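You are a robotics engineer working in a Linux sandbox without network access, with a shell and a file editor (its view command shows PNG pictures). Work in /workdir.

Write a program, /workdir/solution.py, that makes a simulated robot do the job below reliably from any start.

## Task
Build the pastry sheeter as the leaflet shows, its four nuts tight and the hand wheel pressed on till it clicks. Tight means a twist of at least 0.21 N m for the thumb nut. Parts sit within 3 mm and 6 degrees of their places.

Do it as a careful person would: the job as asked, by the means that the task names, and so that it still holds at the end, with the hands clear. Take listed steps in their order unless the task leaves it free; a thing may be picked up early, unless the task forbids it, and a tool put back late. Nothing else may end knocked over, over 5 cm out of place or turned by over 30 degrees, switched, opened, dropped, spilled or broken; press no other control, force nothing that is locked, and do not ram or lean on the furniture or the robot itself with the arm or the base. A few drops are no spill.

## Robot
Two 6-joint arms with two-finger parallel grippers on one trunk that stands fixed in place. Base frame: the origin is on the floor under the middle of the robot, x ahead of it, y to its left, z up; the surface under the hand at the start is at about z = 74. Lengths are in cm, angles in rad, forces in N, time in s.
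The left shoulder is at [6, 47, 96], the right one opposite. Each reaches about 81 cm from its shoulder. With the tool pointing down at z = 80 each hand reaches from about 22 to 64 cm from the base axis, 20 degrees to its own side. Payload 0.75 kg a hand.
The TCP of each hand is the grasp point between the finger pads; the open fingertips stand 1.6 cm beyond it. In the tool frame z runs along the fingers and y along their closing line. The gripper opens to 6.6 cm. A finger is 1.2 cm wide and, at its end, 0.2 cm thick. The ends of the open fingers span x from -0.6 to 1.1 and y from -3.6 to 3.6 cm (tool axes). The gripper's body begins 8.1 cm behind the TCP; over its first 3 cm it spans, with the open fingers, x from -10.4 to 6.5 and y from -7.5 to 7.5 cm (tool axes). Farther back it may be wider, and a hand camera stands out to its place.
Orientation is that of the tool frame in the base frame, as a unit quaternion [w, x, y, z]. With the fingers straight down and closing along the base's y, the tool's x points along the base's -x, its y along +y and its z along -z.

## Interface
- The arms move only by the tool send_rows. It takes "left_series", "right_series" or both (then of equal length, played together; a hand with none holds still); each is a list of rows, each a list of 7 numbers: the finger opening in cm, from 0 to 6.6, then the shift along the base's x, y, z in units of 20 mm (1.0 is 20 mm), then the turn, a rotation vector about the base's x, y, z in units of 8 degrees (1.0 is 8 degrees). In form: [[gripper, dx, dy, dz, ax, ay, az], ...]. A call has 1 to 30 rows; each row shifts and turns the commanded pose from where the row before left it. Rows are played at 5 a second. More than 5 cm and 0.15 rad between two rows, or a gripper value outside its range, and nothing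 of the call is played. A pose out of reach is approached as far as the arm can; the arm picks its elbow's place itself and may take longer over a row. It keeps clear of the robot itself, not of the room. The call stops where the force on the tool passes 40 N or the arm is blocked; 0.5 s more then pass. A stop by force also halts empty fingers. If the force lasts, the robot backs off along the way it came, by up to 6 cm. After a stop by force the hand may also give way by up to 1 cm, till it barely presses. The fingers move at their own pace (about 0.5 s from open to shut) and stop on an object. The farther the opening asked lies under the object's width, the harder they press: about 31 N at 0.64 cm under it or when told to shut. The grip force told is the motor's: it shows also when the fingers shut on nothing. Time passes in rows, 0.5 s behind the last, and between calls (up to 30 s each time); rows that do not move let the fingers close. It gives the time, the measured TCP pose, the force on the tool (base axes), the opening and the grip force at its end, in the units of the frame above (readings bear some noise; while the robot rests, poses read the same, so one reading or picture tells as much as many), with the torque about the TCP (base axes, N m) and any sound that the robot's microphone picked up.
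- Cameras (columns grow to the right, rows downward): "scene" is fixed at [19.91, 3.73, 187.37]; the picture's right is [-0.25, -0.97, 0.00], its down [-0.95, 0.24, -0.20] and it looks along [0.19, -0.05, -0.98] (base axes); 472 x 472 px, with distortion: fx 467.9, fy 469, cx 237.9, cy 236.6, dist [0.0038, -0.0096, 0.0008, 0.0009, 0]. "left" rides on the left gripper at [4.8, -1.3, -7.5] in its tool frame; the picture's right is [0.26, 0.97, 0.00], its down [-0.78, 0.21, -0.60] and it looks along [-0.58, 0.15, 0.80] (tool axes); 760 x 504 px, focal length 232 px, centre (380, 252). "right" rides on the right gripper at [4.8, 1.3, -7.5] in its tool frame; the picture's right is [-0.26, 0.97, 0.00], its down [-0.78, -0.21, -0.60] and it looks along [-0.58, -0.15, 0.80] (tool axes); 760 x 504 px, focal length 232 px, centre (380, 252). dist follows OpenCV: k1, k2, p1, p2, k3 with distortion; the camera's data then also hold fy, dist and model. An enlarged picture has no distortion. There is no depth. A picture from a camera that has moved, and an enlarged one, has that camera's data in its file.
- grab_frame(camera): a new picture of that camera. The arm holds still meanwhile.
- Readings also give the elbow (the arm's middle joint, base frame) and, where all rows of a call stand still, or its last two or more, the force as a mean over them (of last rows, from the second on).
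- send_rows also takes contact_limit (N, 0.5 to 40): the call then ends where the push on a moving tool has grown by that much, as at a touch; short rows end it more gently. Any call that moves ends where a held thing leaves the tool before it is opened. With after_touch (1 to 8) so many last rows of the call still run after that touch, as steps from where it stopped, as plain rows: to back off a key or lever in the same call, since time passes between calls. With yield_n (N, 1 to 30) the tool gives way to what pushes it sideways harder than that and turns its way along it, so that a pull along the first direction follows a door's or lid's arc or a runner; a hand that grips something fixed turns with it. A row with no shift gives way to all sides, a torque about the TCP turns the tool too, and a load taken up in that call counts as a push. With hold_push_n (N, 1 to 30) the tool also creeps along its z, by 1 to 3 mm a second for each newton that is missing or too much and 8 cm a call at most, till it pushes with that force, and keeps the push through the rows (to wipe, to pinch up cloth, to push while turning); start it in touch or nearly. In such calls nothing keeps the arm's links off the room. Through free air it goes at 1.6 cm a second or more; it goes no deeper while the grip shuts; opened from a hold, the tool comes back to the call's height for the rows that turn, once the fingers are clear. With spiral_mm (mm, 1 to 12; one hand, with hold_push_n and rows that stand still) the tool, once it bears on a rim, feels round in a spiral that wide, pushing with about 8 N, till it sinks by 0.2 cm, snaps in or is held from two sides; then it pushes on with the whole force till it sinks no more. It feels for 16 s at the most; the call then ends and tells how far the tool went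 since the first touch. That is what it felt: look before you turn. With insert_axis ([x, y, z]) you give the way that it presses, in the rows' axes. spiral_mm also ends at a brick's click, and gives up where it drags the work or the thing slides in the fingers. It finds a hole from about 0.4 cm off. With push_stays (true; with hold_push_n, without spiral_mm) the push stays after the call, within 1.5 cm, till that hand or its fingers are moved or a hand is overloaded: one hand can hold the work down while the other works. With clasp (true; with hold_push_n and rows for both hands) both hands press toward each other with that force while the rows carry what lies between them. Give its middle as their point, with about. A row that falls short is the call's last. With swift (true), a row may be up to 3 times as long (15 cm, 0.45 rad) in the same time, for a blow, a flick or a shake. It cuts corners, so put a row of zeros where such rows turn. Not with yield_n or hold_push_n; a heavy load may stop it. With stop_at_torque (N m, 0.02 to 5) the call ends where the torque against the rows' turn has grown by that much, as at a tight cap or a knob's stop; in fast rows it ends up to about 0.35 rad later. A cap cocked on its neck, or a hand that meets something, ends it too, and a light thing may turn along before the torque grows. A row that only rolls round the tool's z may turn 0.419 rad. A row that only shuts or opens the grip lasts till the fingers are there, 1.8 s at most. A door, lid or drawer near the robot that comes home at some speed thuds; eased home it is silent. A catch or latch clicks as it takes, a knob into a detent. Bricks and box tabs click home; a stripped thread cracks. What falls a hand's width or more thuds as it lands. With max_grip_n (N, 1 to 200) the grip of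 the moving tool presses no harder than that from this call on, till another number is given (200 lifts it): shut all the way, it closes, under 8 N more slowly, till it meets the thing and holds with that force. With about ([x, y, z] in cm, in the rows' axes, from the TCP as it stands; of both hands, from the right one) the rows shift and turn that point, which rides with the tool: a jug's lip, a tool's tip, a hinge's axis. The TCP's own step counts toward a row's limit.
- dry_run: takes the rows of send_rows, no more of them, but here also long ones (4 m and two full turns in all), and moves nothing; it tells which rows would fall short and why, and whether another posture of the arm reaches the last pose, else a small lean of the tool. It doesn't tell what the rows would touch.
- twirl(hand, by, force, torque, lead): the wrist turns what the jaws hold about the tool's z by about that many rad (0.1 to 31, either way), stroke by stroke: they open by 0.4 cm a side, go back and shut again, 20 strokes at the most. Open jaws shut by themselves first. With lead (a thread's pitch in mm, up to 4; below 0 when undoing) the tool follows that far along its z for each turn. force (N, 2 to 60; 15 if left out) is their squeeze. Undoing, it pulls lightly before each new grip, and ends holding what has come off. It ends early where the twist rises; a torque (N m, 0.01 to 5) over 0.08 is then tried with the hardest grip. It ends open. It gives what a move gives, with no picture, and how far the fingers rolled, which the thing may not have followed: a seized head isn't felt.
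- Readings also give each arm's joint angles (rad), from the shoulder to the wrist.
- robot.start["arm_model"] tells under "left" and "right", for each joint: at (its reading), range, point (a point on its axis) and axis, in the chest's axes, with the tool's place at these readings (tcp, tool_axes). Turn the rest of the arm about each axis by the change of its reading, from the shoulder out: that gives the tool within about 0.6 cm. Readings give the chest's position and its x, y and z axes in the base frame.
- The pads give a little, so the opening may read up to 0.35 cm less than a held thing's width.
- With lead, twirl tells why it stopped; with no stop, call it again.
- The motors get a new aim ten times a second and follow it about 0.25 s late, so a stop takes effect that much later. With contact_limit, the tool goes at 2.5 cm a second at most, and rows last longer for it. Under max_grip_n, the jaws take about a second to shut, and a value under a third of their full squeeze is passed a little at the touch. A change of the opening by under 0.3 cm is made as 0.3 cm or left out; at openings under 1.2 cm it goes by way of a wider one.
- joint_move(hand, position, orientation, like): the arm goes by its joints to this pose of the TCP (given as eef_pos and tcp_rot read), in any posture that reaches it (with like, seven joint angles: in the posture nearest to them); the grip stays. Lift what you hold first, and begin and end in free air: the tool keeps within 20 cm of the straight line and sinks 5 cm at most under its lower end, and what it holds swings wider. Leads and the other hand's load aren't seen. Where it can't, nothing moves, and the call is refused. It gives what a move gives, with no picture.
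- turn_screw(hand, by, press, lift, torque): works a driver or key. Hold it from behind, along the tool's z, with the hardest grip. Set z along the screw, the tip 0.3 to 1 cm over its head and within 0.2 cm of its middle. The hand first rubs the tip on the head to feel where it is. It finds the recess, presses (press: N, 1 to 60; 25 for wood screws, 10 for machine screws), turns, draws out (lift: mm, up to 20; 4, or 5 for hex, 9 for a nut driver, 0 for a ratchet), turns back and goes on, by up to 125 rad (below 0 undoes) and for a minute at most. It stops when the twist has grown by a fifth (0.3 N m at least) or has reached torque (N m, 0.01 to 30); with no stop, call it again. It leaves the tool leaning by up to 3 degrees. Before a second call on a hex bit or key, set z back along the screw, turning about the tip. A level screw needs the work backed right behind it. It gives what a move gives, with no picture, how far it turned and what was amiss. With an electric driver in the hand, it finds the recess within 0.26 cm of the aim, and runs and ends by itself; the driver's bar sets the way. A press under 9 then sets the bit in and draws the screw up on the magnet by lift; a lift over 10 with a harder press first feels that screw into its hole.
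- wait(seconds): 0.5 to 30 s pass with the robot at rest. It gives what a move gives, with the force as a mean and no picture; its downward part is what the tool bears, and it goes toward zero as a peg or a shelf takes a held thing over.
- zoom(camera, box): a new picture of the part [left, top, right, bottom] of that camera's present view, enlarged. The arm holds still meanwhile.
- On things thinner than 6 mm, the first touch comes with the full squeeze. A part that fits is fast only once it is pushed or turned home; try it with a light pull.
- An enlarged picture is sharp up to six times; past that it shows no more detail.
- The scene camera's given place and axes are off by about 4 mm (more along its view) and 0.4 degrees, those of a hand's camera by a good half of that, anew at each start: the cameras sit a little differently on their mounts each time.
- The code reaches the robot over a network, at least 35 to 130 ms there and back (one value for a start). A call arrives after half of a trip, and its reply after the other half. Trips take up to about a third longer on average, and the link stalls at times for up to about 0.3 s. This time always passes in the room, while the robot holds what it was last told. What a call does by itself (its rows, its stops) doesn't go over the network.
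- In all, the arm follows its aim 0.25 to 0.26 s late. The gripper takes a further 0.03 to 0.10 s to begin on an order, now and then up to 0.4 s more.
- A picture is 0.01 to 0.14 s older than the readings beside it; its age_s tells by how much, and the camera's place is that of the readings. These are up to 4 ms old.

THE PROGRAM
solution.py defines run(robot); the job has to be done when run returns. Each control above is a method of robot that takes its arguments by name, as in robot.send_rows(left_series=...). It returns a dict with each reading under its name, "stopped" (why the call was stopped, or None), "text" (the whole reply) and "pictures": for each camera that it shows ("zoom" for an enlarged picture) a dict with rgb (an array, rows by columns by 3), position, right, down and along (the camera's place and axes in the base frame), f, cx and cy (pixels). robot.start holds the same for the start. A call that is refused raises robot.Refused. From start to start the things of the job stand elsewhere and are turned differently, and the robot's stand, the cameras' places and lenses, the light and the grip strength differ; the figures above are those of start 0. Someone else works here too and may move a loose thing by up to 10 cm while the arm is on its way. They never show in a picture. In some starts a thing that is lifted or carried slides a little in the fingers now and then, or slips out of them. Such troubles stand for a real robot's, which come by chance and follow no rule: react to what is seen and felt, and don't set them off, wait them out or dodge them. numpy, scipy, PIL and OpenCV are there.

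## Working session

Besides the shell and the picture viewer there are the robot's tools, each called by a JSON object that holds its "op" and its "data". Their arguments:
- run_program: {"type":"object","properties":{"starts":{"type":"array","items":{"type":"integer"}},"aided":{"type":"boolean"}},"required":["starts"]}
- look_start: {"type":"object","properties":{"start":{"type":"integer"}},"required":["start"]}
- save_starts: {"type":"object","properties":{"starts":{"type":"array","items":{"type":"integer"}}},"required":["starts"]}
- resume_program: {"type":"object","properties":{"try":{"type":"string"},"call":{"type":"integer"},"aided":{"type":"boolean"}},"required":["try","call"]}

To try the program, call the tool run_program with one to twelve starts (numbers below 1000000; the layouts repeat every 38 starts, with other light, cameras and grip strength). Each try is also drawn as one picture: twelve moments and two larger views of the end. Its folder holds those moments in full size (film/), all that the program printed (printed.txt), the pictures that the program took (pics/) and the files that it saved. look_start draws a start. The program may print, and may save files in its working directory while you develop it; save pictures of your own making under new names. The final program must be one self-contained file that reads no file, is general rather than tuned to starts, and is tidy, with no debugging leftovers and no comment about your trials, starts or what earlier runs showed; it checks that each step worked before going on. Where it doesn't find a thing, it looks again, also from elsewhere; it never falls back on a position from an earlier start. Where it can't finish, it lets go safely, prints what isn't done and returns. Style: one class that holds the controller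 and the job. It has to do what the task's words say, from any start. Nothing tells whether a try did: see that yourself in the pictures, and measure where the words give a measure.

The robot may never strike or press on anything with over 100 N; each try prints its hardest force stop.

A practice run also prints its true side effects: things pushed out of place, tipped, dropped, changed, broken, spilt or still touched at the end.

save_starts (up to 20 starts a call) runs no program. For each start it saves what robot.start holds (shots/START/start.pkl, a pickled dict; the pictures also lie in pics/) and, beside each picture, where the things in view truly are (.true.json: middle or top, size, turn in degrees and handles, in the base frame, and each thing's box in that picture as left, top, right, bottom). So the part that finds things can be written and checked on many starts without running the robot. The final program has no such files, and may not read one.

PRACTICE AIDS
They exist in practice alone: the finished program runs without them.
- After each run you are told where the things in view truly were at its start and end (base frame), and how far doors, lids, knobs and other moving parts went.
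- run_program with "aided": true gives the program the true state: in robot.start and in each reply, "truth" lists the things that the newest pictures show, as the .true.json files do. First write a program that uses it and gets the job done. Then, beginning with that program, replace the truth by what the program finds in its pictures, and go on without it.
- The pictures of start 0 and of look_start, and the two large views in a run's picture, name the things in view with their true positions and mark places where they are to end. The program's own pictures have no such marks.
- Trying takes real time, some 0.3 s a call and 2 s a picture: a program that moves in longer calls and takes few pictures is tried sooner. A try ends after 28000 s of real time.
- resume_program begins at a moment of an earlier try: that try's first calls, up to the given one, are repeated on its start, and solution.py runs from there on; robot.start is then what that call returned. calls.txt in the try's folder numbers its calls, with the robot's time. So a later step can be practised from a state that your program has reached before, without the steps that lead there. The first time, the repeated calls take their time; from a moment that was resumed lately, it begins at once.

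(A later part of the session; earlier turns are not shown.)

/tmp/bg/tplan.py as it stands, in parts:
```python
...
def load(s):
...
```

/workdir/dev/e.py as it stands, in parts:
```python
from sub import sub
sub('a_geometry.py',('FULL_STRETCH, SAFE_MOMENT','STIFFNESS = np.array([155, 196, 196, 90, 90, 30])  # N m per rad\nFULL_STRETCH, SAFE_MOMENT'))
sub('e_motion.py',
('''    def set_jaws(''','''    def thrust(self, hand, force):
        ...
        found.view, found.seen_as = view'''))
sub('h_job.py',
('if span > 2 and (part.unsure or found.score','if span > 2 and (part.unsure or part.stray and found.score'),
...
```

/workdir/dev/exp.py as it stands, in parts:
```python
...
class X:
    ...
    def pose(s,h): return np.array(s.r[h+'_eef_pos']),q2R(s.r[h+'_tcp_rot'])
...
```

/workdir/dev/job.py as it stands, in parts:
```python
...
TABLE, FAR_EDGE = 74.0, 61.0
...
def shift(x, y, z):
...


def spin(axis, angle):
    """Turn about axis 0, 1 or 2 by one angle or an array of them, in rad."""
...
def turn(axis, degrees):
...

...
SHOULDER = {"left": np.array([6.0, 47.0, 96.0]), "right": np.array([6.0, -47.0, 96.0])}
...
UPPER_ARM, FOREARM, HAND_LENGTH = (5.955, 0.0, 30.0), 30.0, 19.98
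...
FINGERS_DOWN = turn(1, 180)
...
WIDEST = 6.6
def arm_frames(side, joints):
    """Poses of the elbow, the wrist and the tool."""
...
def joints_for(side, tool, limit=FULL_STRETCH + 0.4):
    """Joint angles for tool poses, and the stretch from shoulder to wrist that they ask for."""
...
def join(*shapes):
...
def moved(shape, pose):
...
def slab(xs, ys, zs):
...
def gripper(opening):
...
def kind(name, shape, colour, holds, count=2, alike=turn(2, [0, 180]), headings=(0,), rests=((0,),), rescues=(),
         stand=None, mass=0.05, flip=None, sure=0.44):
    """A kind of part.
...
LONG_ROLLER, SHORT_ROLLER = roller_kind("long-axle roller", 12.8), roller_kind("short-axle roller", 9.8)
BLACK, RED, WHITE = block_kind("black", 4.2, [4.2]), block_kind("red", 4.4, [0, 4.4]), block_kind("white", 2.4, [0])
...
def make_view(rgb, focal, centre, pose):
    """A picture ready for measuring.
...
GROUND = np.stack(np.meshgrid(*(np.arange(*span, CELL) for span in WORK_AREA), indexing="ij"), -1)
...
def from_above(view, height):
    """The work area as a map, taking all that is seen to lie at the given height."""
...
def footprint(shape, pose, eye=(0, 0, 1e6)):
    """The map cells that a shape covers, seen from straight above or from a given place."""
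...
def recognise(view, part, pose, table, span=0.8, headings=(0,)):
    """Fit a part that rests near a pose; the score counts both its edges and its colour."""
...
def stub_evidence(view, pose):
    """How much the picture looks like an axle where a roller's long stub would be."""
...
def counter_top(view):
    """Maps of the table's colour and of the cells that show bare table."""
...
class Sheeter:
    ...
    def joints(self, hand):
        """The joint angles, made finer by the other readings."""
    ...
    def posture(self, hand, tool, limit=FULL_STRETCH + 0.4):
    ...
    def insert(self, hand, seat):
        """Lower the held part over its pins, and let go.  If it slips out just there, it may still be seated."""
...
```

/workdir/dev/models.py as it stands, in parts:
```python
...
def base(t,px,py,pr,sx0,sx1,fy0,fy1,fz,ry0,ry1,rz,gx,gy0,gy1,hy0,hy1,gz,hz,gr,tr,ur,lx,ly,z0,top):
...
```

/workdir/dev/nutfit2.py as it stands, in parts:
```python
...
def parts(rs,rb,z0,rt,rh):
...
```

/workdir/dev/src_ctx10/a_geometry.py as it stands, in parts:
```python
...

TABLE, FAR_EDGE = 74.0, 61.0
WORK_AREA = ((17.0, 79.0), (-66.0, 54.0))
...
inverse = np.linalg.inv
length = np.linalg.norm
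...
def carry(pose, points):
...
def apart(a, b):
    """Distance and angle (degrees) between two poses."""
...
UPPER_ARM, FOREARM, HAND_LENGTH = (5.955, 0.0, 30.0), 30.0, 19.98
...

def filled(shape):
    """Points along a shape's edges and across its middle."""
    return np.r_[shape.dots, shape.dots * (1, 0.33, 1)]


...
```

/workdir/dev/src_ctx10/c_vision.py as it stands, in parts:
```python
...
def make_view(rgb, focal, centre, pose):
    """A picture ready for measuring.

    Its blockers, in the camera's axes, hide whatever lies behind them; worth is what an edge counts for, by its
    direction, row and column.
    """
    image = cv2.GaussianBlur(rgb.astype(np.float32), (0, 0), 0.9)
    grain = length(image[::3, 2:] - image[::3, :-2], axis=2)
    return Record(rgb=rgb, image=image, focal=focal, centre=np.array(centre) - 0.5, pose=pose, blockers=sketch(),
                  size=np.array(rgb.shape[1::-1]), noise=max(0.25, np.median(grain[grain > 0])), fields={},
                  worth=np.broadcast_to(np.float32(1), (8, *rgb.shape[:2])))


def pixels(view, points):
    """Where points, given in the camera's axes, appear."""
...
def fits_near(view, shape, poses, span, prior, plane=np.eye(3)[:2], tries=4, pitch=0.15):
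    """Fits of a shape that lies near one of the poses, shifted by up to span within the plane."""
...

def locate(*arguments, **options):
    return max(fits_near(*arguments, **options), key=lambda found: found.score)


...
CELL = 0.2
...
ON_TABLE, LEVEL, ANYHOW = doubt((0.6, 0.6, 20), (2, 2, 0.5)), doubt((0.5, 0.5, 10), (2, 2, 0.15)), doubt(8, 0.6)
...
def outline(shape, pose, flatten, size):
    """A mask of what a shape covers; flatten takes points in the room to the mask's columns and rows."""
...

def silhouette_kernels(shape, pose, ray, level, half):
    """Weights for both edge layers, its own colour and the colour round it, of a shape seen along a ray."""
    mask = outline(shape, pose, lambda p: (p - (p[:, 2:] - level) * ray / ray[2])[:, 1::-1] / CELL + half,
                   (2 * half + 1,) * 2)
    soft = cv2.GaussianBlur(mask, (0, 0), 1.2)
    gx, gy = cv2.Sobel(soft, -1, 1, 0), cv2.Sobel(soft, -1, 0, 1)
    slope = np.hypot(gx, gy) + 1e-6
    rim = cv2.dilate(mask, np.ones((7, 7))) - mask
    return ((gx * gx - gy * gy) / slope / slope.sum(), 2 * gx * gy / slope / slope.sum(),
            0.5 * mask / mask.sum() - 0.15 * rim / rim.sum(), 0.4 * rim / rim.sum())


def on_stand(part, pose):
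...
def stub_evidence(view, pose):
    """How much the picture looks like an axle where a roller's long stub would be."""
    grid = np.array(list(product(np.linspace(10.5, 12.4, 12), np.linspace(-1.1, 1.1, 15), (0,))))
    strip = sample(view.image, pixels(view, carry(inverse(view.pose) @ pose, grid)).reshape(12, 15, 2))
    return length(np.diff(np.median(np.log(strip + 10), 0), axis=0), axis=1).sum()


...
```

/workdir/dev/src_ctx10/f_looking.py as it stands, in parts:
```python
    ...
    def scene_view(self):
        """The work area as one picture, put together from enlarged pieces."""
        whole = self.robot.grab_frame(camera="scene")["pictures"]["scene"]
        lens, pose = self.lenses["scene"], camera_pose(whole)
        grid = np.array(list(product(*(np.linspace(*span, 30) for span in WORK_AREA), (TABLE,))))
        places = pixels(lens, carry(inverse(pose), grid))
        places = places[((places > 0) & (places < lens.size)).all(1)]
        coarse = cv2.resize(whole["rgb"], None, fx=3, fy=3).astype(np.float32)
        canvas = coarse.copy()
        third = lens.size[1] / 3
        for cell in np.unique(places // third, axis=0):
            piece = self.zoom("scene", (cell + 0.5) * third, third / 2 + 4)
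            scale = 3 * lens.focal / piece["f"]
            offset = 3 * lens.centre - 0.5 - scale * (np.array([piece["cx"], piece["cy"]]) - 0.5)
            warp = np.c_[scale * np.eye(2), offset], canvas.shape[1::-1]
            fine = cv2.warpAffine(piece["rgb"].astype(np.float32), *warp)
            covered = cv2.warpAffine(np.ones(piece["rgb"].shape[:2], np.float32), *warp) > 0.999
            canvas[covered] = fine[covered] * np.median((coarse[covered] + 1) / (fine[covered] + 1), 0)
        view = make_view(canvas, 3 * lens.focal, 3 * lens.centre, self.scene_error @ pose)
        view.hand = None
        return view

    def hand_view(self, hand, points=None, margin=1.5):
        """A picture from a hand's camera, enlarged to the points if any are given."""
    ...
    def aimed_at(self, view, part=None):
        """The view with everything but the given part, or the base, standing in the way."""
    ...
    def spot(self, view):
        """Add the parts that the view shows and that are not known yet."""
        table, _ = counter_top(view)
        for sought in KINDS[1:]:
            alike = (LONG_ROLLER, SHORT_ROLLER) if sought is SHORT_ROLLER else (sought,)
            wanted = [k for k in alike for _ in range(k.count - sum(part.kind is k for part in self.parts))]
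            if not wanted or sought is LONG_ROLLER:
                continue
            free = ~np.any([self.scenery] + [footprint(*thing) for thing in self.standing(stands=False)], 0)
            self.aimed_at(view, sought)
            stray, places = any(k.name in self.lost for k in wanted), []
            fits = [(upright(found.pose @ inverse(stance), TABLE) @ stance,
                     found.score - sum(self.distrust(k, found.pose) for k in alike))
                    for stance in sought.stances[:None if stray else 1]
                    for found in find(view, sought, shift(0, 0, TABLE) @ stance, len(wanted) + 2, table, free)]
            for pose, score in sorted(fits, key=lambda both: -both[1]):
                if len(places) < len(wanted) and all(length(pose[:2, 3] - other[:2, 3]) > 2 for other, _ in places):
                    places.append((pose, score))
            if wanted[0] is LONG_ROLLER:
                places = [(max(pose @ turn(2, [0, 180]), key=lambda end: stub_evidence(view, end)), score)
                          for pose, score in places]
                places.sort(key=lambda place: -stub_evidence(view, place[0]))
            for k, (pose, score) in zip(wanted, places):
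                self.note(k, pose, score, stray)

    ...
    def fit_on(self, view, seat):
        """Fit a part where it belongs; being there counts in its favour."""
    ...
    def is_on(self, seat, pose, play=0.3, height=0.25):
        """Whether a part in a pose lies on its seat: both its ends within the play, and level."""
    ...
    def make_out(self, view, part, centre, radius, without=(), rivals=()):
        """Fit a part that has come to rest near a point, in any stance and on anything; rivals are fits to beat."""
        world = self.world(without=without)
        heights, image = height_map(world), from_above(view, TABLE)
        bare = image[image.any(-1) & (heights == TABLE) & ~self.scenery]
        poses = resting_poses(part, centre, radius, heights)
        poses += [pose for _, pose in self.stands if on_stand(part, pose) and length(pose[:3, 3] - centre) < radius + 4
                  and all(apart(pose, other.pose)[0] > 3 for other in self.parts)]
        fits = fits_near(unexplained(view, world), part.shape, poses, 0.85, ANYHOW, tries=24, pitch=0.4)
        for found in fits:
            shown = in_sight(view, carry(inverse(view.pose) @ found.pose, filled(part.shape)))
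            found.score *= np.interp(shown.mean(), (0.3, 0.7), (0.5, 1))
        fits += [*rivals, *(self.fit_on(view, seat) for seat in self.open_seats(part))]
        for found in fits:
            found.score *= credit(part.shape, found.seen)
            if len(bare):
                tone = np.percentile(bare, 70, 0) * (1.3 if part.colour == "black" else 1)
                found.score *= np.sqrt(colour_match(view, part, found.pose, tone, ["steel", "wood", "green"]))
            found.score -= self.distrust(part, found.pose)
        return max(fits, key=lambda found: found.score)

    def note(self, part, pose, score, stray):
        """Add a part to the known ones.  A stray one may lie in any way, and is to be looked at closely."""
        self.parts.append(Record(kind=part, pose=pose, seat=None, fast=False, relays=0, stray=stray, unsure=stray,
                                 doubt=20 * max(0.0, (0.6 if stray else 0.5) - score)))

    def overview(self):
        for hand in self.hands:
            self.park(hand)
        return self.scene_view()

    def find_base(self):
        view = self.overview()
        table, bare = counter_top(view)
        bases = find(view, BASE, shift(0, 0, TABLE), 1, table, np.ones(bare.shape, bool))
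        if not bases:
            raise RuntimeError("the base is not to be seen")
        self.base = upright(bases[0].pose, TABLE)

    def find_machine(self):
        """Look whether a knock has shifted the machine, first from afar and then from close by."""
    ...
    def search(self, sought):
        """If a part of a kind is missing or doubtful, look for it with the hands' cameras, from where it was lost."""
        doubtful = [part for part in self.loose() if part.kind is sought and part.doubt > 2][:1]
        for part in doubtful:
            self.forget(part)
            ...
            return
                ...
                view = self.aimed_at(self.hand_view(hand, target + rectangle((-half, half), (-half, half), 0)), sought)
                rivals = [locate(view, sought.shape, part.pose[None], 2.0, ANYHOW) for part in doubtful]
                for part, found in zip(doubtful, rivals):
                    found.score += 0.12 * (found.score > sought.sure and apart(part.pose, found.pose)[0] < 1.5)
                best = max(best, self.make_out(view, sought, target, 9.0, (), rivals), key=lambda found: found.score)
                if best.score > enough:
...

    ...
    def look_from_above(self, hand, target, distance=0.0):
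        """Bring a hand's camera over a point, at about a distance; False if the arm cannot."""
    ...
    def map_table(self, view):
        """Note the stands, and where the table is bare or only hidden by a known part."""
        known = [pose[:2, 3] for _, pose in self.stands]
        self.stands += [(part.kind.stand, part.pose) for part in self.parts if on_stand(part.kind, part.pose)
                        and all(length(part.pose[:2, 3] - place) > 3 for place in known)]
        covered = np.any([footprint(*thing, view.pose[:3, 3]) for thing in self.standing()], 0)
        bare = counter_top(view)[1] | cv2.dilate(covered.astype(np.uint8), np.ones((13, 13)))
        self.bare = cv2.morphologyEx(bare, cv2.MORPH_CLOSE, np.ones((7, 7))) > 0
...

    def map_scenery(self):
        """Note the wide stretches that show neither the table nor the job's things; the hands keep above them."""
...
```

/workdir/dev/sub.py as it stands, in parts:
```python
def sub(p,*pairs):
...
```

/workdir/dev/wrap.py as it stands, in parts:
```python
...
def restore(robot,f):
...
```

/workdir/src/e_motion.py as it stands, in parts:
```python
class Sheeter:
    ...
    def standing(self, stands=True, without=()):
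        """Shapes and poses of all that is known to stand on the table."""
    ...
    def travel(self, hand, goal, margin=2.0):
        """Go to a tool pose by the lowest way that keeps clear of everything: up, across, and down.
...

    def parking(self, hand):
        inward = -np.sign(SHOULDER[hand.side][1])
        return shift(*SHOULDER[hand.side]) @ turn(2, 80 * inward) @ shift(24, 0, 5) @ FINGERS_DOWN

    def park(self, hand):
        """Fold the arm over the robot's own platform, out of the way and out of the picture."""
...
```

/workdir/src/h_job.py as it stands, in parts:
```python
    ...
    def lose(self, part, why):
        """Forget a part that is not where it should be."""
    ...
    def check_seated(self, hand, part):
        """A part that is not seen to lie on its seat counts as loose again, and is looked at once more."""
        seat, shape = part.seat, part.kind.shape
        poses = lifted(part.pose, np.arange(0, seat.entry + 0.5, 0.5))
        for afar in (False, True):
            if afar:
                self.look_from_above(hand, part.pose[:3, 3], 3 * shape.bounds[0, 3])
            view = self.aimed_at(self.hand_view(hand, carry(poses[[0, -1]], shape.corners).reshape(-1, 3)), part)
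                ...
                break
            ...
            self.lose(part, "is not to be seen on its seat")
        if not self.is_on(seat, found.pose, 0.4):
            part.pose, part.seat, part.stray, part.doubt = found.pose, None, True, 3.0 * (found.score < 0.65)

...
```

View /workdir/pics/m.png

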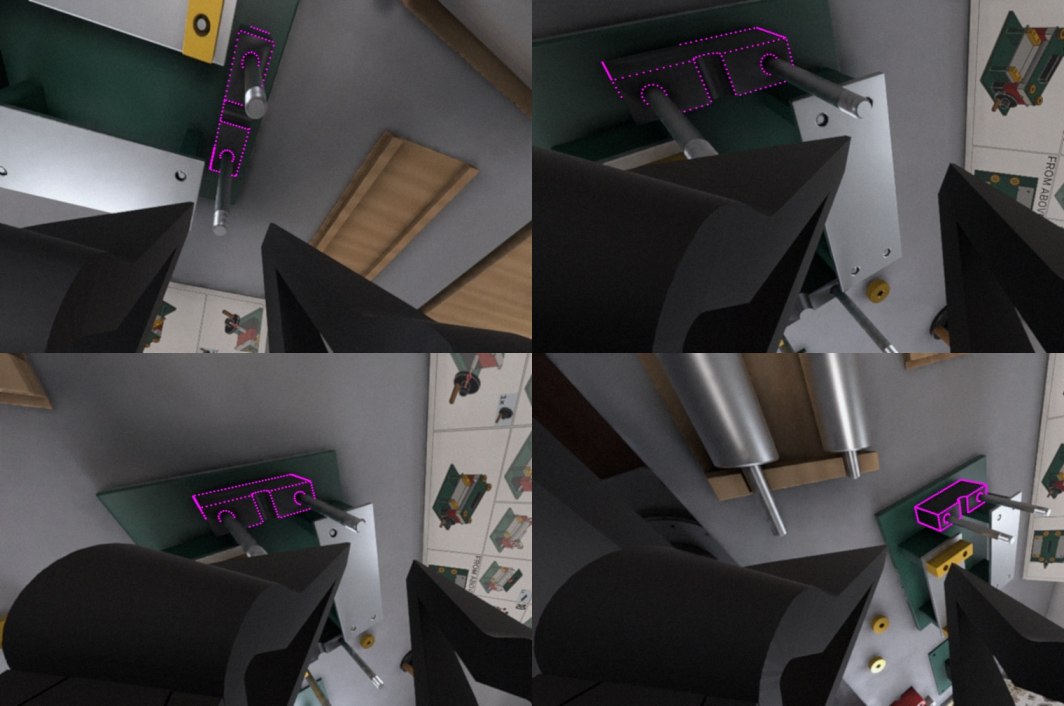

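```bash
cd /workdir && cat > /tmp/v2.py <<'EOF'
import sys,pickle; sys.path.insert(0,'/workdir/dev')
from wrap import *
def arm_shape(side,joints):
    elbow, wrist, tool = arm_frames(side, joints)
    return join(moved(slab((-10, 4), (-5, 5), (-30, 4)), elbow), moved(slab((-3.5, 3.5), (-3.5, 3.5), (0, FOREARM + 4)), elbow @ spin(1, joints[2])), moved(gripper(WIDEST), tool))
def parking(side,a,r=24):
    return shift(*SHOULDER[side]) @ turn(2, -a*np.sign(SHOULDER[side][1])) @ shift(r, 0, 5) @ FINGERS_DOWN
def shade(side,a,eye): return footprint(arm_shape(side,joints_for(side,parking(side,a))[0]),np.eye(4),eye)
rgb,f,c,p=pickle.load(open('runs/045_start24/scene_0062.pkl','rb'))
v=make_view(rgb,f,c,p); im=from_above(v,TABLE)
for side in SHOULDER:
    im[shade(side,80,p[:3,3])]+=(50,0,0); im[shade(side,20,p[:3,3])]+=(0,0,50)
cv2.imwrite('/workdir/pics/m.png',cv2.resize(im[::-1,::-1,::-1],None,fx=1.5,fy=1.5).clip(0,255).astype(np.uint8))
zone=(GROUND[...,0]>22)&(np.abs(GROUND[...,1])<45)
o=[]
for s in range(38):
    eye=np.array(pickle.load(open(f'shots/{s}/start.pkl','rb'))['pictures']['scene']['position']); t=''
    for side in SHOULDER:
        a=shade(side,80,eye)&zone
        if a.sum()>250: t+=' %s%.0f x%.0f(%s)'%(side[0],a.sum()*.04,GROUND[a][:,0].max(),' '.join('%.0f'%((a&shade(side,b,eye)).sum()*.04) for b in (0,20,35,110)))
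    if t: o.append('%d:%s'%(s,t))
print('\n'.join(o))
EOF
python3 /tmp/v2.py
```

```text
10: l33 x26(0 0 0 0) r32 x26(0 0 0 0)
24: l984 x43(205 194 271 397)
25: l11 x24(0 0 0 0)
29: l32 x26(0 0 0 0) r14 x26(0 0 0 0)
34: l37 x27(0 0 0 0) r49 x27(0 0 0 0)
35: l18 x25(0 0 0 0)
37: l19 x25(0 0 0 0) r19 x25(0 0 0 0)
```

View /workdir/pics/m.png

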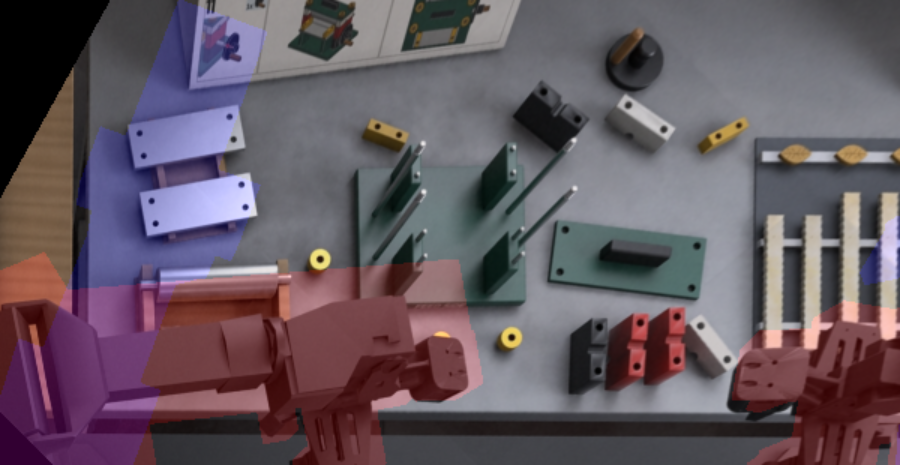

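{"op": "save_starts", "data": {"starts": [3824,3862,3801,3809,3823,3829]}}

```text
shots/3824: start.pkl, pics/000_scene.true.json, pics/000_right.true.json, pics/000_left.true.json
shots/3862: start.pkl, pics/000_scene.true.json, pics/000_right.true.json, pics/000_left.true.json
shots/3801: start.pkl, pics/000_scene.true.json, pics/000_right.true.json, pics/000_left.true.json
shots/3809: start.pkl, pics/000_scene.true.json, pics/000_right.true.json, pics/000_left.true.json
shots/3823: start.pkl, pics/000_scene.true.json, pics/000_right.true.json, pics/000_left.true.json
shots/3829: start.pkl, pics/000_scene.true.json, pics/000_right.true.json, pics/000_left.true.json
```

```bash
cd /workdir && python3 - <<'EOF'
import pickle,numpy as np,json
for s in (24,3824,3862,1,3801,9,3809,23,3823,29,3829):
    d=pickle.load(open(f'shots/{s}/start.pkl','rb')); p=d['pictures']['scene']; t=json.load(open(f'shots/{s}/pics/000_scene.true.json'))['things']
    print(s,np.array(p['position']).round().astype(int).tolist(),round(p['f']),t[0]['name'],t[0]['centre'],t[0]['yaw'],t[1]['centre'])
EOF
```

```text
24 [-23, 53, 189] 540 sheeter base [47.2, -4.5, 81.1] -88.0 [62.0, -18.2, 76.1]
3824 [-1, -9, 215] 592 sheeter base [47.2, -4.5, 81.1] -88.0 [62.0, -18.2, 76.1]
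3862 [24, 8, 184] 392 sheeter base [47.2, -4.5, 81.1] -88.0 [62.0, -18.2, 76.1]
1 [21, -90, 148] 436 sheeter base [47.0, -12.5, 81.1] -90.0 [53.7, -27.6, 76.1]
3801 [21, 2, 185] 434 sheeter base [47.0, -12.5, 81.1] -90.0 [53.7, -27.6, 76.1]
9 [23, 44, 166] 457 sheeter base [51.5, -15.0, 81.1] -3.0 [31.7, -27.0, 76.1]
3809 [18, -27, 185] 414 sheeter base [51.5, -15.0, 81.1] -3.0 [31.7, -27.0, 76.1]
23 [11, 18, 186] 446 sheeter base [46.7, 12.6, 81.1] -7.0 [26.0, -2.8, 76.1]
3823 [3, 20, 220] 628 sheeter base [46.7, 12.6, 81.1] -7.0 [26.0, -2.8, 76.1]
29 [4, 19, 180] 402 sheeter base [43.2, 6.0, 81.1] -1.0 [30.6, -7.4, 76.1]
3829 [0, 38, 211] 573 sheeter base [43.2, 6.0, 81.1] -1.0 [30.6, -7.4, 76.1]
```

{"op": "save_starts", "data": {"starts": [5000,5001,5002,5003,5004,5005,5006,5007,5008,5009,5010,5011,5012,5013,5014,5015,5016,5017,5018,5019]}}

```text
shots/5000: start.pkl, pics/000_scene.true.json, pics/000_right.true.json, pics/000_left.true.json
shots/5001: start.pkl, pics/000_scene.true.json, pics/000_right.true.json, pics/000_left.true.json
shots/5002: start.pkl, pics/000_scene.true.json, pics/000_right.true.json, pics/000_left.true.json
shots/5003: start.pkl, pics/000_scene.true.json, pics/000_right.true.json, pics/000_left.true.json
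shots/5004: start.pkl, pics/000_scene.true.json, pics/000_right.true.json, pics/000_left.true.json
shots/5005: start.pkl, pics/000_scene.true.json, pics/000_right.true.json, pics/000_left.true.json
shots/5006: start.pkl, pics/000_scene.true.json, pics/000_right.true.json, pics/000_left.true.json
shots/5007: start.pkl, pics/000_scene.true.json, pics/000_right.true.json, pics/000_left.true.json
shots/5008: start.pkl, pics/000_scene.true.json, pics/000_right.true.json, pics/000_left.true.json
shots/5009: start.pkl, pics/000_scene.true.json, pics/000_right.true.json, pics/000_left.true.json
shots/5010: start.pkl, pics/000_scene.true.json, pics/000_right.true.json, pics/000_left.true.json
shots/5011: start.pkl, pics/000_scene.true.json, pics/000_right.true.json, pics/000_left.true.json
shots/5012: start.pkl, pics/000_scene.true.json, pics/000_right.true.json, pics/000_left.true.json
shots/5013: start.pkl, pics/000_scene.true.json, pics/000_right.true.json, pics/000_left.true.json
shots/5014: start.pkl, pics/000_scene.true.json, pics/000_right.true.json, pics/000_left.true.json
shots/5015: start.pkl, pics/000_scene.true.json, pics/000_right.true.json, pics/000_left.true.json
shots/5016: start.pkl, pics/000_scene.true.json, pics/000_right.true.json, pics/000_left.true.json
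shots/5017: start.pkl, pics/000_scene.true.json, pics/000_right.true.json, pics/000_left.true.json
shots/5018: start.pkl, pics/000_scene.true.json, pics/000_right.true.json, pics/000_left.true.json
shots/5019: start.pkl, pics/000_scene.true.json, pics/000_right.true.json, pics/000_left.true.json
```

```bash
cd /workdir && python3 - <<'EOF'
import pickle,numpy as np,json
o=[]
for s in range(5000,5020):
    d=pickle.load(open(f'shots/{s}/start.pkl','rb')); p=d['pictures']['scene']
    o.append('%d(%d):%s'%(s,s%38,np.array(p['position']).round().astype(int).tolist()))
print(' '.join(o))
EOF
sed -n 250,312p src/f_looking.py
```

```text
5000(22):[25, -13, 183] 5001(23):[6, 32, 219] 5002(24):[-8, -9, 212] 5003(25):[16, -47, 168] 5004(26):[11, -5, 185] 5005(27):[14, 36, 178] 5006(28):[20, 4, 182] 5007(29):[11, 30, 178] 5008(30):[-5, 26, 211] 5009(31):[10, 25, 183] 5010(32):[6, 6, 176] 5011(33):[17, 9, 188] 5012(34):[17, -67, 165] 5013(35):[-1, 13, 214] 5014(36):[18, 20, 177] 5015(37):[20, 3, 187] 5016(0):[4, -1, 220] 5017(1):[27, 6, 185] 5018(2):[15, -9, 182] 5019(3):[17, 10, 182]
    def lookouts(self, hand, target):
        """The vantages of a point from which a hand learns the most about its arm."""
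        tools, distance = vantages(hand, target)
        joints = joints_for(hand.side, tools)[0]
        errors = 1e-3 * np.diag(ARM_ERRORS)
        cameras = tool_at(hand.side, joints[:, None] + errors[:, :6]) @ hand.mount @ [to_pose(e[6:]) for e in errors]
        motions = shift(*-target) @ cameras @ inverse(tools @ hand.mount)[:, None] @ shift(*target)
        effects = 1e3 * np.c_[20 * motions[..., (2, 0, 1), (1, 2, 0)], motions[..., :3, 3]]
        effects = np.concatenate([effects, np.tile(np.eye(6)[2:5], (len(tools), 1, 1))], 1)
        gains = effects @ effects.transpose(0, 2, 1) / (0.03 * (distance / 25) ** 2)[:, None, None] ** 2
        chosen = []
        for _ in range(5):
            chosen.append(np.argmax(np.linalg.slogdet(np.eye(15) + gains[chosen].sum(0) + gains)[1]))
        return tools[sorted(chosen, key=lambda k: joints[k, 5])]

    def sight_base(self, hand, span, prior):
        """Fit the base in a hand's picture; what the picture says of the camera's place comes with it."""
        view = self.aimed_at(self.hand_view(hand, carry(self.base, BASE.shape.corners), span + 1))
        found = locate(view, BASE.shape, poses_round(self.base, (0, -4, 4) if span > 2 else (0,)), span, prior)
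        found = fit(view, BASE.shape, found.pose, prior, (4, 3), self.base)
        found.view, found.seen_as = view, inverse(view.pose) @ found.pose
        return found

    def adjust(self):
        """Find the joint offsets, the cameras' skew and the base's place that explain all sightings best."""
        floor = inverse(doubt(0.06, 0.03))
        sightings = [(k, hand, found, np.linalg.cholesky(inverse(inverse(found.weight) + floor)).T)
                     for k, hand in enumerate(self.hands) for found in hand.sightings]

        def unpack(x):
            return x[:24].reshape(2, 12) * ARM_ERRORS, nudged(self.base, np.r_[0, 0, x[24] / 10, x[25:], 0])

        def misfit(x):
            arms, base = unpack(x)
            errors = [root @ step_between(base, tool_at(hand.side, found.view.joints + arms[k, :6]) @ hand.mount
                                          @ to_pose(arms[k, 6:]) @ found.seen_as) for k, hand, found, root in sightings]
            return np.r_[np.ravel(errors), x[:24], x[24:] / 3]

        solution = least_squares(misfit, np.zeros(27), loss="soft_l1", f_scale=2.0)
        arms, self.base = unpack(solution.x)
        for hand, arm in zip(self.hands, arms):
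            hand.offsets, hand.skew = arm[:6], to_pose(arm[6:])
        return np.sqrt((solution.fun[:-27].reshape(-1, 6) ** 2).mean(1))

    def calibrate(self):
        """Let each arm look at the base from several postures, and learn where its tool truly is."""
        first_guess = self.base
        for hand in self.hands:
            hand.sightings = []
        for hand in self.hands_near(self.base[:3, 3]):
            for tool in self.lookouts(hand, self.base[:3, 3] + 4 * UP):
                self.travel(hand, tool, 4.0)
                found = self.sight_base(hand, 5.0 if len(hand.sightings) < 2 else 2.0, doubt(5, 3))
                if found.score > 0.3:
                    hand.sightings.append(found)
                    misfits = self.adjust()
            self.park(hand)
            if len(hand.sightings) < 3 or np.median(misfits) > 3:
                raise RuntimeError("the sightings of the base do not agree")
        self.scene_error = shift(*(self.base - first_guess)[:3, 3]) @ self.scene_error
        self.base = max(self.base @ turn(2, [0, 180]), key=self.base_evidence)
        for hand in self.hands:
            hand.sightings = []
```

```bash
cd /workdir && cat > /tmp/p.py <<'EOF'
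import sys; sys.path.insert(0,'/workdir/dev')
from sub import sub
sub('a_geometry.py',
('''def filled(shape):''','''def whole_arm(side, joints):
    """The links of an arm and its gripper, generously measured."""
    elbow, _, tool = arm_frames(side, joints)
    upper, lower = slab((-10, 4), (-5, 5), (-UPPER_ARM[2], 4)), slab((-3.5, 3.5), (-3.5, 3.5), (0, FOREARM + 4))
    return join(moved(upper, elbow), moved(lower, elbow @ spin(1, joints[2])), moved(gripper(WIDEST), tool))


def filled(shape):'''))
sub('c_vision.py',
("""worth=np.broadcast_to(np.float32(1), (8, *rgb.shape[:2])))""","""worth=np.broadcast_to(np.float32(1), (8, *rgb.shape[:2])), hand=None)"""),
('''def silhouette_kernels(''','''def filled_in(view, shape, other_view, other_shape):
    """A view in which what a shape hides is taken from a second view of the same camera, with its own shape."""
    shades = [outline(body, inverse(view.pose), lambda points: pixels(view, points), view.size[::-1])
              for body in (shape, other_shape)]
    share = cv2.GaussianBlur(np.float32(cv2.GaussianBlur(shades[0] - shades[1], (0, 0), 15) > 0.1), (0, 0), 5)
    return make_view(view.rgb + share[..., None] * (other_view.rgb - view.rgb), view.focal, view.centre + 0.5, view.pose)


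def silhouette_kernels('''))
sub('e_motion.py',
('''    def parking(self, hand):
        inward = -np.sign(SHOULDER[hand.side][1])
        return shift(*SHOULDER[hand.side]) @ turn(2, 80 * inward) @ shift(24, 0, 5) @ FINGERS_DOWN''',
'''    def parking(self, hand, angle=80):
        inward = -np.sign(SHOULDER[hand.side][1])
        return shift(*SHOULDER[hand.side]) @ turn(2, angle * inward) @ shift(24, 0, 5) @ FINGERS_DOWN'''))
sub('f_looking.py',
("""        view = make_view(canvas, 3 * lens.focal, 3 * lens.centre, self.scene_error @ pose)
        view.hand = None
        return view
""","""        return make_view(canvas, 3 * lens.focal, 3 * lens.centre, self.scene_error @ pose)
"""),
("""        for hand in self.hands:
            fingers = gripper(round""","""        for hand in self.hands * bool(view.hand):
            fingers = gripper(round"""),
('''    def overview(self):
        for hand in self.hands:
            self.park(hand)
        return self.scene_view()
''','''    def overview(self):
        """The work area with the arms parked; an arm that still hides some of the table swings out for a moment."""
        for hand in self.hands:
            self.park(hand)
        view = self.scene_view()
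        for hand in self.hands:
            arm = whole_arm(hand.side, self.joints(hand))
            x, y = GROUND[footprint(arm, np.eye(4), view.pose[:3, 3])].T
            if np.sum((x > NEAR_EDGE) & (np.abs(y) < 45)) * CELL ** 2 > 45:
                self.travel(hand, self.parking(hand, 15), 3.0)
                view = filled_in(view, arm, self.scene_view(), whole_arm(hand.side, self.joints(hand)))
                self.park(hand)
        return view
'''),
('''        self.parts.append(Record(kind=part, pose=pose, seat=None, fast=False, relays=0, stray=stray, unsure=stray,
                                 doubt=20 * max(0.0, (0.6 if stray else 0.5) - score)))
''','''        self.parts.append(Record(kind=part, pose=pose, seat=None, fast=False, relays=0, stray=stray, unsure=stray,
                                 doubt=20 * max(0.0, (0.6 if stray else 0.5) - score)))
        if score > 0.4 and on_stand(part, pose) and all(apart(pose, other)[0] > 3 for _, other in self.stands):
            self.stands.append((part.stand, pose))
'''),
('''        """Note the stands, and where the table is bare or only hidden by a known part."""
        known = [pose[:2, 3] for _, pose in self.stands]
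        self.stands += [(part.kind.stand, part.pose) for part in self.parts if on_stand(part.kind, part.pose)
                        and all(length(part.pose[:2, 3] - place) > 3 for place in known)]
        covered = np.any([footprint(*thing, view.pose[:3, 3]) for thing in self.standing()], 0)
''','''        """Note where the table is bare or only hidden by a known part."""
        known = self.standing(without=[part for part in self.parts if part.doubt > 2])
        covered = np.any([footprint(*thing, view.pose[:3, 3]) for thing in known], 0)
'''),
('''                rivals = [locate(view, sought.shape, part.pose[None], 2.0, ANYHOW) for part in doubtful]
''','''                rivals = [locate(view, sought.shape, part.pose[None], 2.0, ANYHOW) for part in doubtful
                          if length(part.pose[:2, 3] - place) < 9]
'''))
sub('a_geometry.py',("TABLE, FAR_EDGE = 74.0, 61.0","TABLE, NEAR_EDGE, FAR_EDGE = 74.0, 22.0, 61.0"))
sub('h_job.py',
(('''        for afar in (False, True):
            if afar:
                self.look_from_above(hand, part.pose[:3, 3], 3 * shape''','''        if not self.is_on(seat, found.pose, 0.4):'''),
'''        found = Record(score=-1.0)
        for afar in (False, True):
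            if afar:
                self.look_from_above(hand, part.pose[:3, 3], 3 * shape.bounds[0, 3] + 8)
            view = self.aimed_at(self.hand_view(hand, carry(poses[[0, -1]], shape.corners).reshape(-1, 3)), part)
            found = best_fit([found, self.fit_on(view, seat), locate(view, shape, poses, 0.3, doubt(3, 0.4))])
            if found.score >= part.kind.sure:
                break
        if found.score < part.kind.sure - 0.18 * (part.kind is BLACK and self.is_on(seat, found.pose)):
            self.lose(part, "is not to be seen on its seat")
'''),
('''        """A part that is not seen to lie on its seat counts as loose again, and is looked at once more."""''',
'''        """A part that is not seen to lie on its seat counts as loose again.  Black shows but faintly on the base."""'''))
sub('c_vision.py',
('''def locate(*arguments, **options):
    return max(fits_near(*arguments, **options), key=lambda found: found.score)
''','''def best_fit(fits):
    return max(fits, key=lambda found: found.score)


def locate(*arguments, **options):
    return best_fit(fits_near(*arguments, **options))
'''))
sub('f_looking.py',
("return max(fits, key=lambda found: found.score)","return best_fit(fits)"),
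("best = max(best, self.make_out(view, sought, target, 9.0, (), rivals), key=lambda found: found.score)","best = best_fit([best, self.make_out(view, sought, target, 9.0, (), rivals)])"))
EOF
python3 /tmp/p.py && ./mk.sh && cat dev/scen.py | head -40; cat dev/tplan.py | head -30
```

```text
from wrap import *
import glob
from mont import mont
class R: start=None; Refused=Exception
ims=[]
for d in sorted(glob.glob('../runs/03[67]*')):
    f=glob.glob(d+'/state_*surveyed.pkl')
    if not f: continue
    S=restore(R,f[0]); n=int(f[0].split('_')[-2])
    g=d+'/scene_%04d.pkl'%n; v=make_view(*pickle.load(open(g if os.path.exists(g) else d+'/scene.pkl','rb'))); v.hand=None
    im=from_above(v,TABLE)[...,::-1].clip(0,255).astype(np.uint8).copy()
    S.map_scenery(); c=cv2.findContours(S.scenery.astype(np.uint8),cv2.RETR_LIST,cv2.CHAIN_APPROX_NONE)[0]; cv2.drawContours(im,c,-1,(255,0,255),1)
    ims.append(im[::-1,::-1])
mont(ims,3,scale=.7)
import sys,pickle,time,json,glob; sys.path.insert(0,'/workdir/dev')
from job import *
def load(s):
    import os
    f=f'/tmp/lay{s}.pkl'
    if not os.path.exists(f):
        S=load0(s); pickle.dump((S.base,S.bare,[(KINDS.index(p.kind) if 0 else [k.name for k in KINDS].index(p.kind.name),p.pose) for p in S.parts]),open(f,'wb'))
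    S=Sheeter(Record(start=pickle.load(open(f'/workdir/shots/{s}/start.pkl','rb')))); S.base,S.bare,P=pickle.load(open(f,'rb'))
    S.parts=[Record(kind=KINDS[k],pose=T,seat=None,doubt=0.0,unsure=False) for k,T in P]; S.stands=[(p.kind.stand,p.pose) for p in S.parts if p.kind.stand]
    behind=np.abs(GROUND[0,:,1]-S.base[1,3])<25
    for h in S.hands: h.far_edge=max(FAR_EDGE,np.percentile((GROUND[...,0]*S.bare).max(0)[behind],10)-2)
    S.map_scenery()
    for p in S.parts: p.doubt=0.0
    return S
def load0(s):
    st=pickle.load(open(f'/workdir/shots/{s}/start.pkl','rb')); S=Sheeter(Record(start=st))
    tr=json.load(open(f'/workdir/shots/{s}/pics/000_scene.true.json'))['things']
    key={'black':BLACK,'red ':RED,'white':WHITE,'long-':LONG_ROLLER,'short':SHORT_ROLLER,'bed':BED,'guide':GUIDE,'bridge':BRIDGE,'nut':NUT,'wheel':WHEEL}
    S.base=shift(*tr[0]['centre'][:2],74)@turn(2,tr[0]['yaw'])
    for t in tr[1:]:
        k=next((v for n,v in key.items() if n in t['name']),None)
        if k is None: continue
        yaw=t['yaw']+(90 if k.name.endswith(('block','guide','roller')) else 0)
        T=shift(*t['centre'][:2],74)@k.stances[0]@turn(2,yaw)
        S.parts.append(Record(kind=k,pose=T,seat=None,doubt=0.0,unsure=False))
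        if k.stand: S.stands.append((k.stand,T))
    p=st['pictures']['scene']; v=make_view(cv2.resize(p['rgb'],None,fx=3,fy=3),p['f']*3,(p['cx']*3,p['cy']*3),camera_pose(p))
    for f in glob.glob(f'/workdir/runs/0*_start{s}/scene.pkl')[-1:]: v=make_view(*pickle.load(open(f,'rb')))
    table,S.bare=counter_top(v)
    if not any(q.kind is WHEEL for q in S.parts):
```

```bash
cd /workdir/dev && export OMP_NUM_THREADS=1 OPENBLAS_NUM_THREADS=1 && cat > t_stub.py <<'EOF'
from wrap import *
import glob
class R: start=None; Refused=Exception
seen=set()
for d in sorted(glob.glob('../runs/0[34]*'))[::-1]:
    f=glob.glob(d+'/state_*surveyed.pkl'); k=d.split('start')[1]
    if not f or k in seen: continue
    n=int(f[0].split('_')[-2]); g=d+'/scene_%04d.pkl'%n
    if not os.path.exists(g): continue
    seen.add(k); S=restore(R,f[0]); v=make_view(*pickle.load(open(g,'rb'))); t=k+': '
    table,_=counter_top(v)
    for p in S.parts:
        if 'roller' in p.kind.name: t+=' %s %.2f (%.2f %.2f)'%(p.kind.name[:2],recognise(v,SHORT_ROLLER,p.pose,table).score,*[stub_evidence(v,q) for q in p.pose@turn(2,[0,180])])
    print(t,'|',' '.join('%s?%.0f'%(p.kind.name[:8],p.doubt) for p in S.parts if p.doubt>1))
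EOF
python3 t_stub.py
```

```text
27:  lo 0.46 (1.81 0.16) sh 0.49 (0.23 0.09) | 
26:  lo 0.48 (2.94 0.09) sh 0.52 (0.13 0.12) | 
24:  lo 0.23 (1.63 0.17) sh 0.57 (0.41 0.36) | long-axl?4 white bl?3 thumb nu?2 thumb nu?3
21:  lo 0.46 (2.59 0.12) sh 0.48 (0.47 0.10) | 
32:  lo 0.41 (3.42 0.13) sh 0.46 (0.14 0.11) | long-axl?2 white bl?2
25:  lo 0.40 (3.15 0.13) sh 0.40 (0.16 0.12) | long-axl?2 short-ax?2
22:  lo 0.50 (3.49 0.06) sh 0.51 (0.12 0.11) | 
20:  lo 0.61 (1.25 0.70) sh 0.65 (0.85 0.22) | 
4:  lo 0.43 (3.11 0.11) sh 0.47 (0.21 0.08) | long-axl?1
16:  lo 0.48 (2.36 0.12) sh 0.48 (0.16 0.14) | 
9:  lo 0.56 (3.11 0.12) sh 0.47 (0.18 0.10) | 
29:  lo 0.49 (3.75 0.10) sh 0.47 (0.14 0.11) | 
23:  lo 0.49 (2.82 0.08) sh 0.50 (0.07 0.06) | 
10:  lo 0.51 (2.49 0.12) sh 0.55 (0.12 0.09) | 
1:  lo 0.59 (1.63 0.38) sh 0.62 (0.58 0.31) | 
17:  lo 0.57 (2.80 0.08) sh 0.54 (0.18 0.04) | 
15:  lo 0.52 (3.32 0.07) sh 0.57 (0.09 0.07) | 
```

```bash
cd /workdir && cat > /tmp/p.py <<'EOF'
import sys; sys.path.insert(0,'/workdir/dev')
from sub import sub
sub('f_looking.py',
("if score > 0.4 and on_stand","if score > 0.35 and on_stand"),
("for part in self.parts if part.doubt > 2])","for part in self.parts if part.doubt > 3])"),
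("            if wanted[0] is LONG_ROLLER:\n","            if wanted[0] is LONG_ROLLER and places:\n"),
("""                places.sort(key=lambda place: -stub_evidence(view, place[0]))
""","""                stubs = [stub_evidence(view, pose) for pose, score in places if score > places[0][1] - 0.12] + [1.0]
                wanted = wanted if stubs[0] > stubs[1] else wanted[::-1]
"""))
sub('c_vision.py',('''where a roller's long stub would be."""''','''where a roller's long stub would be; over 1 if there is one."""'''))
EOF
python3 /tmp/p.py && ./mk.sh && export OMP_NUM_THREADS=1 OPENBLAS_NUM_THREADS=1 && cd dev && SHOW=25 python3 mock.py 28 30; cat > /tmp/t.py <<'EOF'
import sys; sys.path.insert(0,'/workdir/dev')
from wrap import *
class R: start=None; Refused=Exception
for k,n in ((24,62),(26,64)):
    S=restore(R,f'../runs/045_start{k}/state_00{n}_surveyed.pkl'); v=make_view(*pickle.load(open(f'../runs/045_start{k}/scene_00{n}.pkl','rb'))); v.rgb=v.rgb.astype(np.float32)
    h=S.hands[0]; t=time.time(); v=filled_in(v,whole_arm('left',S.joints(h)),v,whole_arm('left',S.posture(h,S.parking(h,15)))); print(time.time()-t)
    S.parts=[]; S.stands=[]; S.scenery=S.scenery&False; S.spot(v); S.map_table(v); S.map_scenery()
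    print([(p.kind.name[:7],p.pose[:2,3].round().tolist(),round(p.doubt)) for p in S.parts if p.doubt or 'roll' in p.kind.name],len(S.stands))
EOF
python3 /tmp/t.py
```

```text
28 ok 36s 132M (42,-8)-90: 
30 ok 30s 118M (47,8)-90: 
0.1611473560333252
[('short-a', [39.0, 26.0], 0), ('white b', [76.0, 2.0], 3), ('thumb n', [57.0, -58.0], 2), ('thumb n', [57.0, -51.0], 2)] 3
0.10095953941345215
[('short-a', [34.0, 31.0], 0), ('long-ax', [26.0, 32.0], 0)] 4
```

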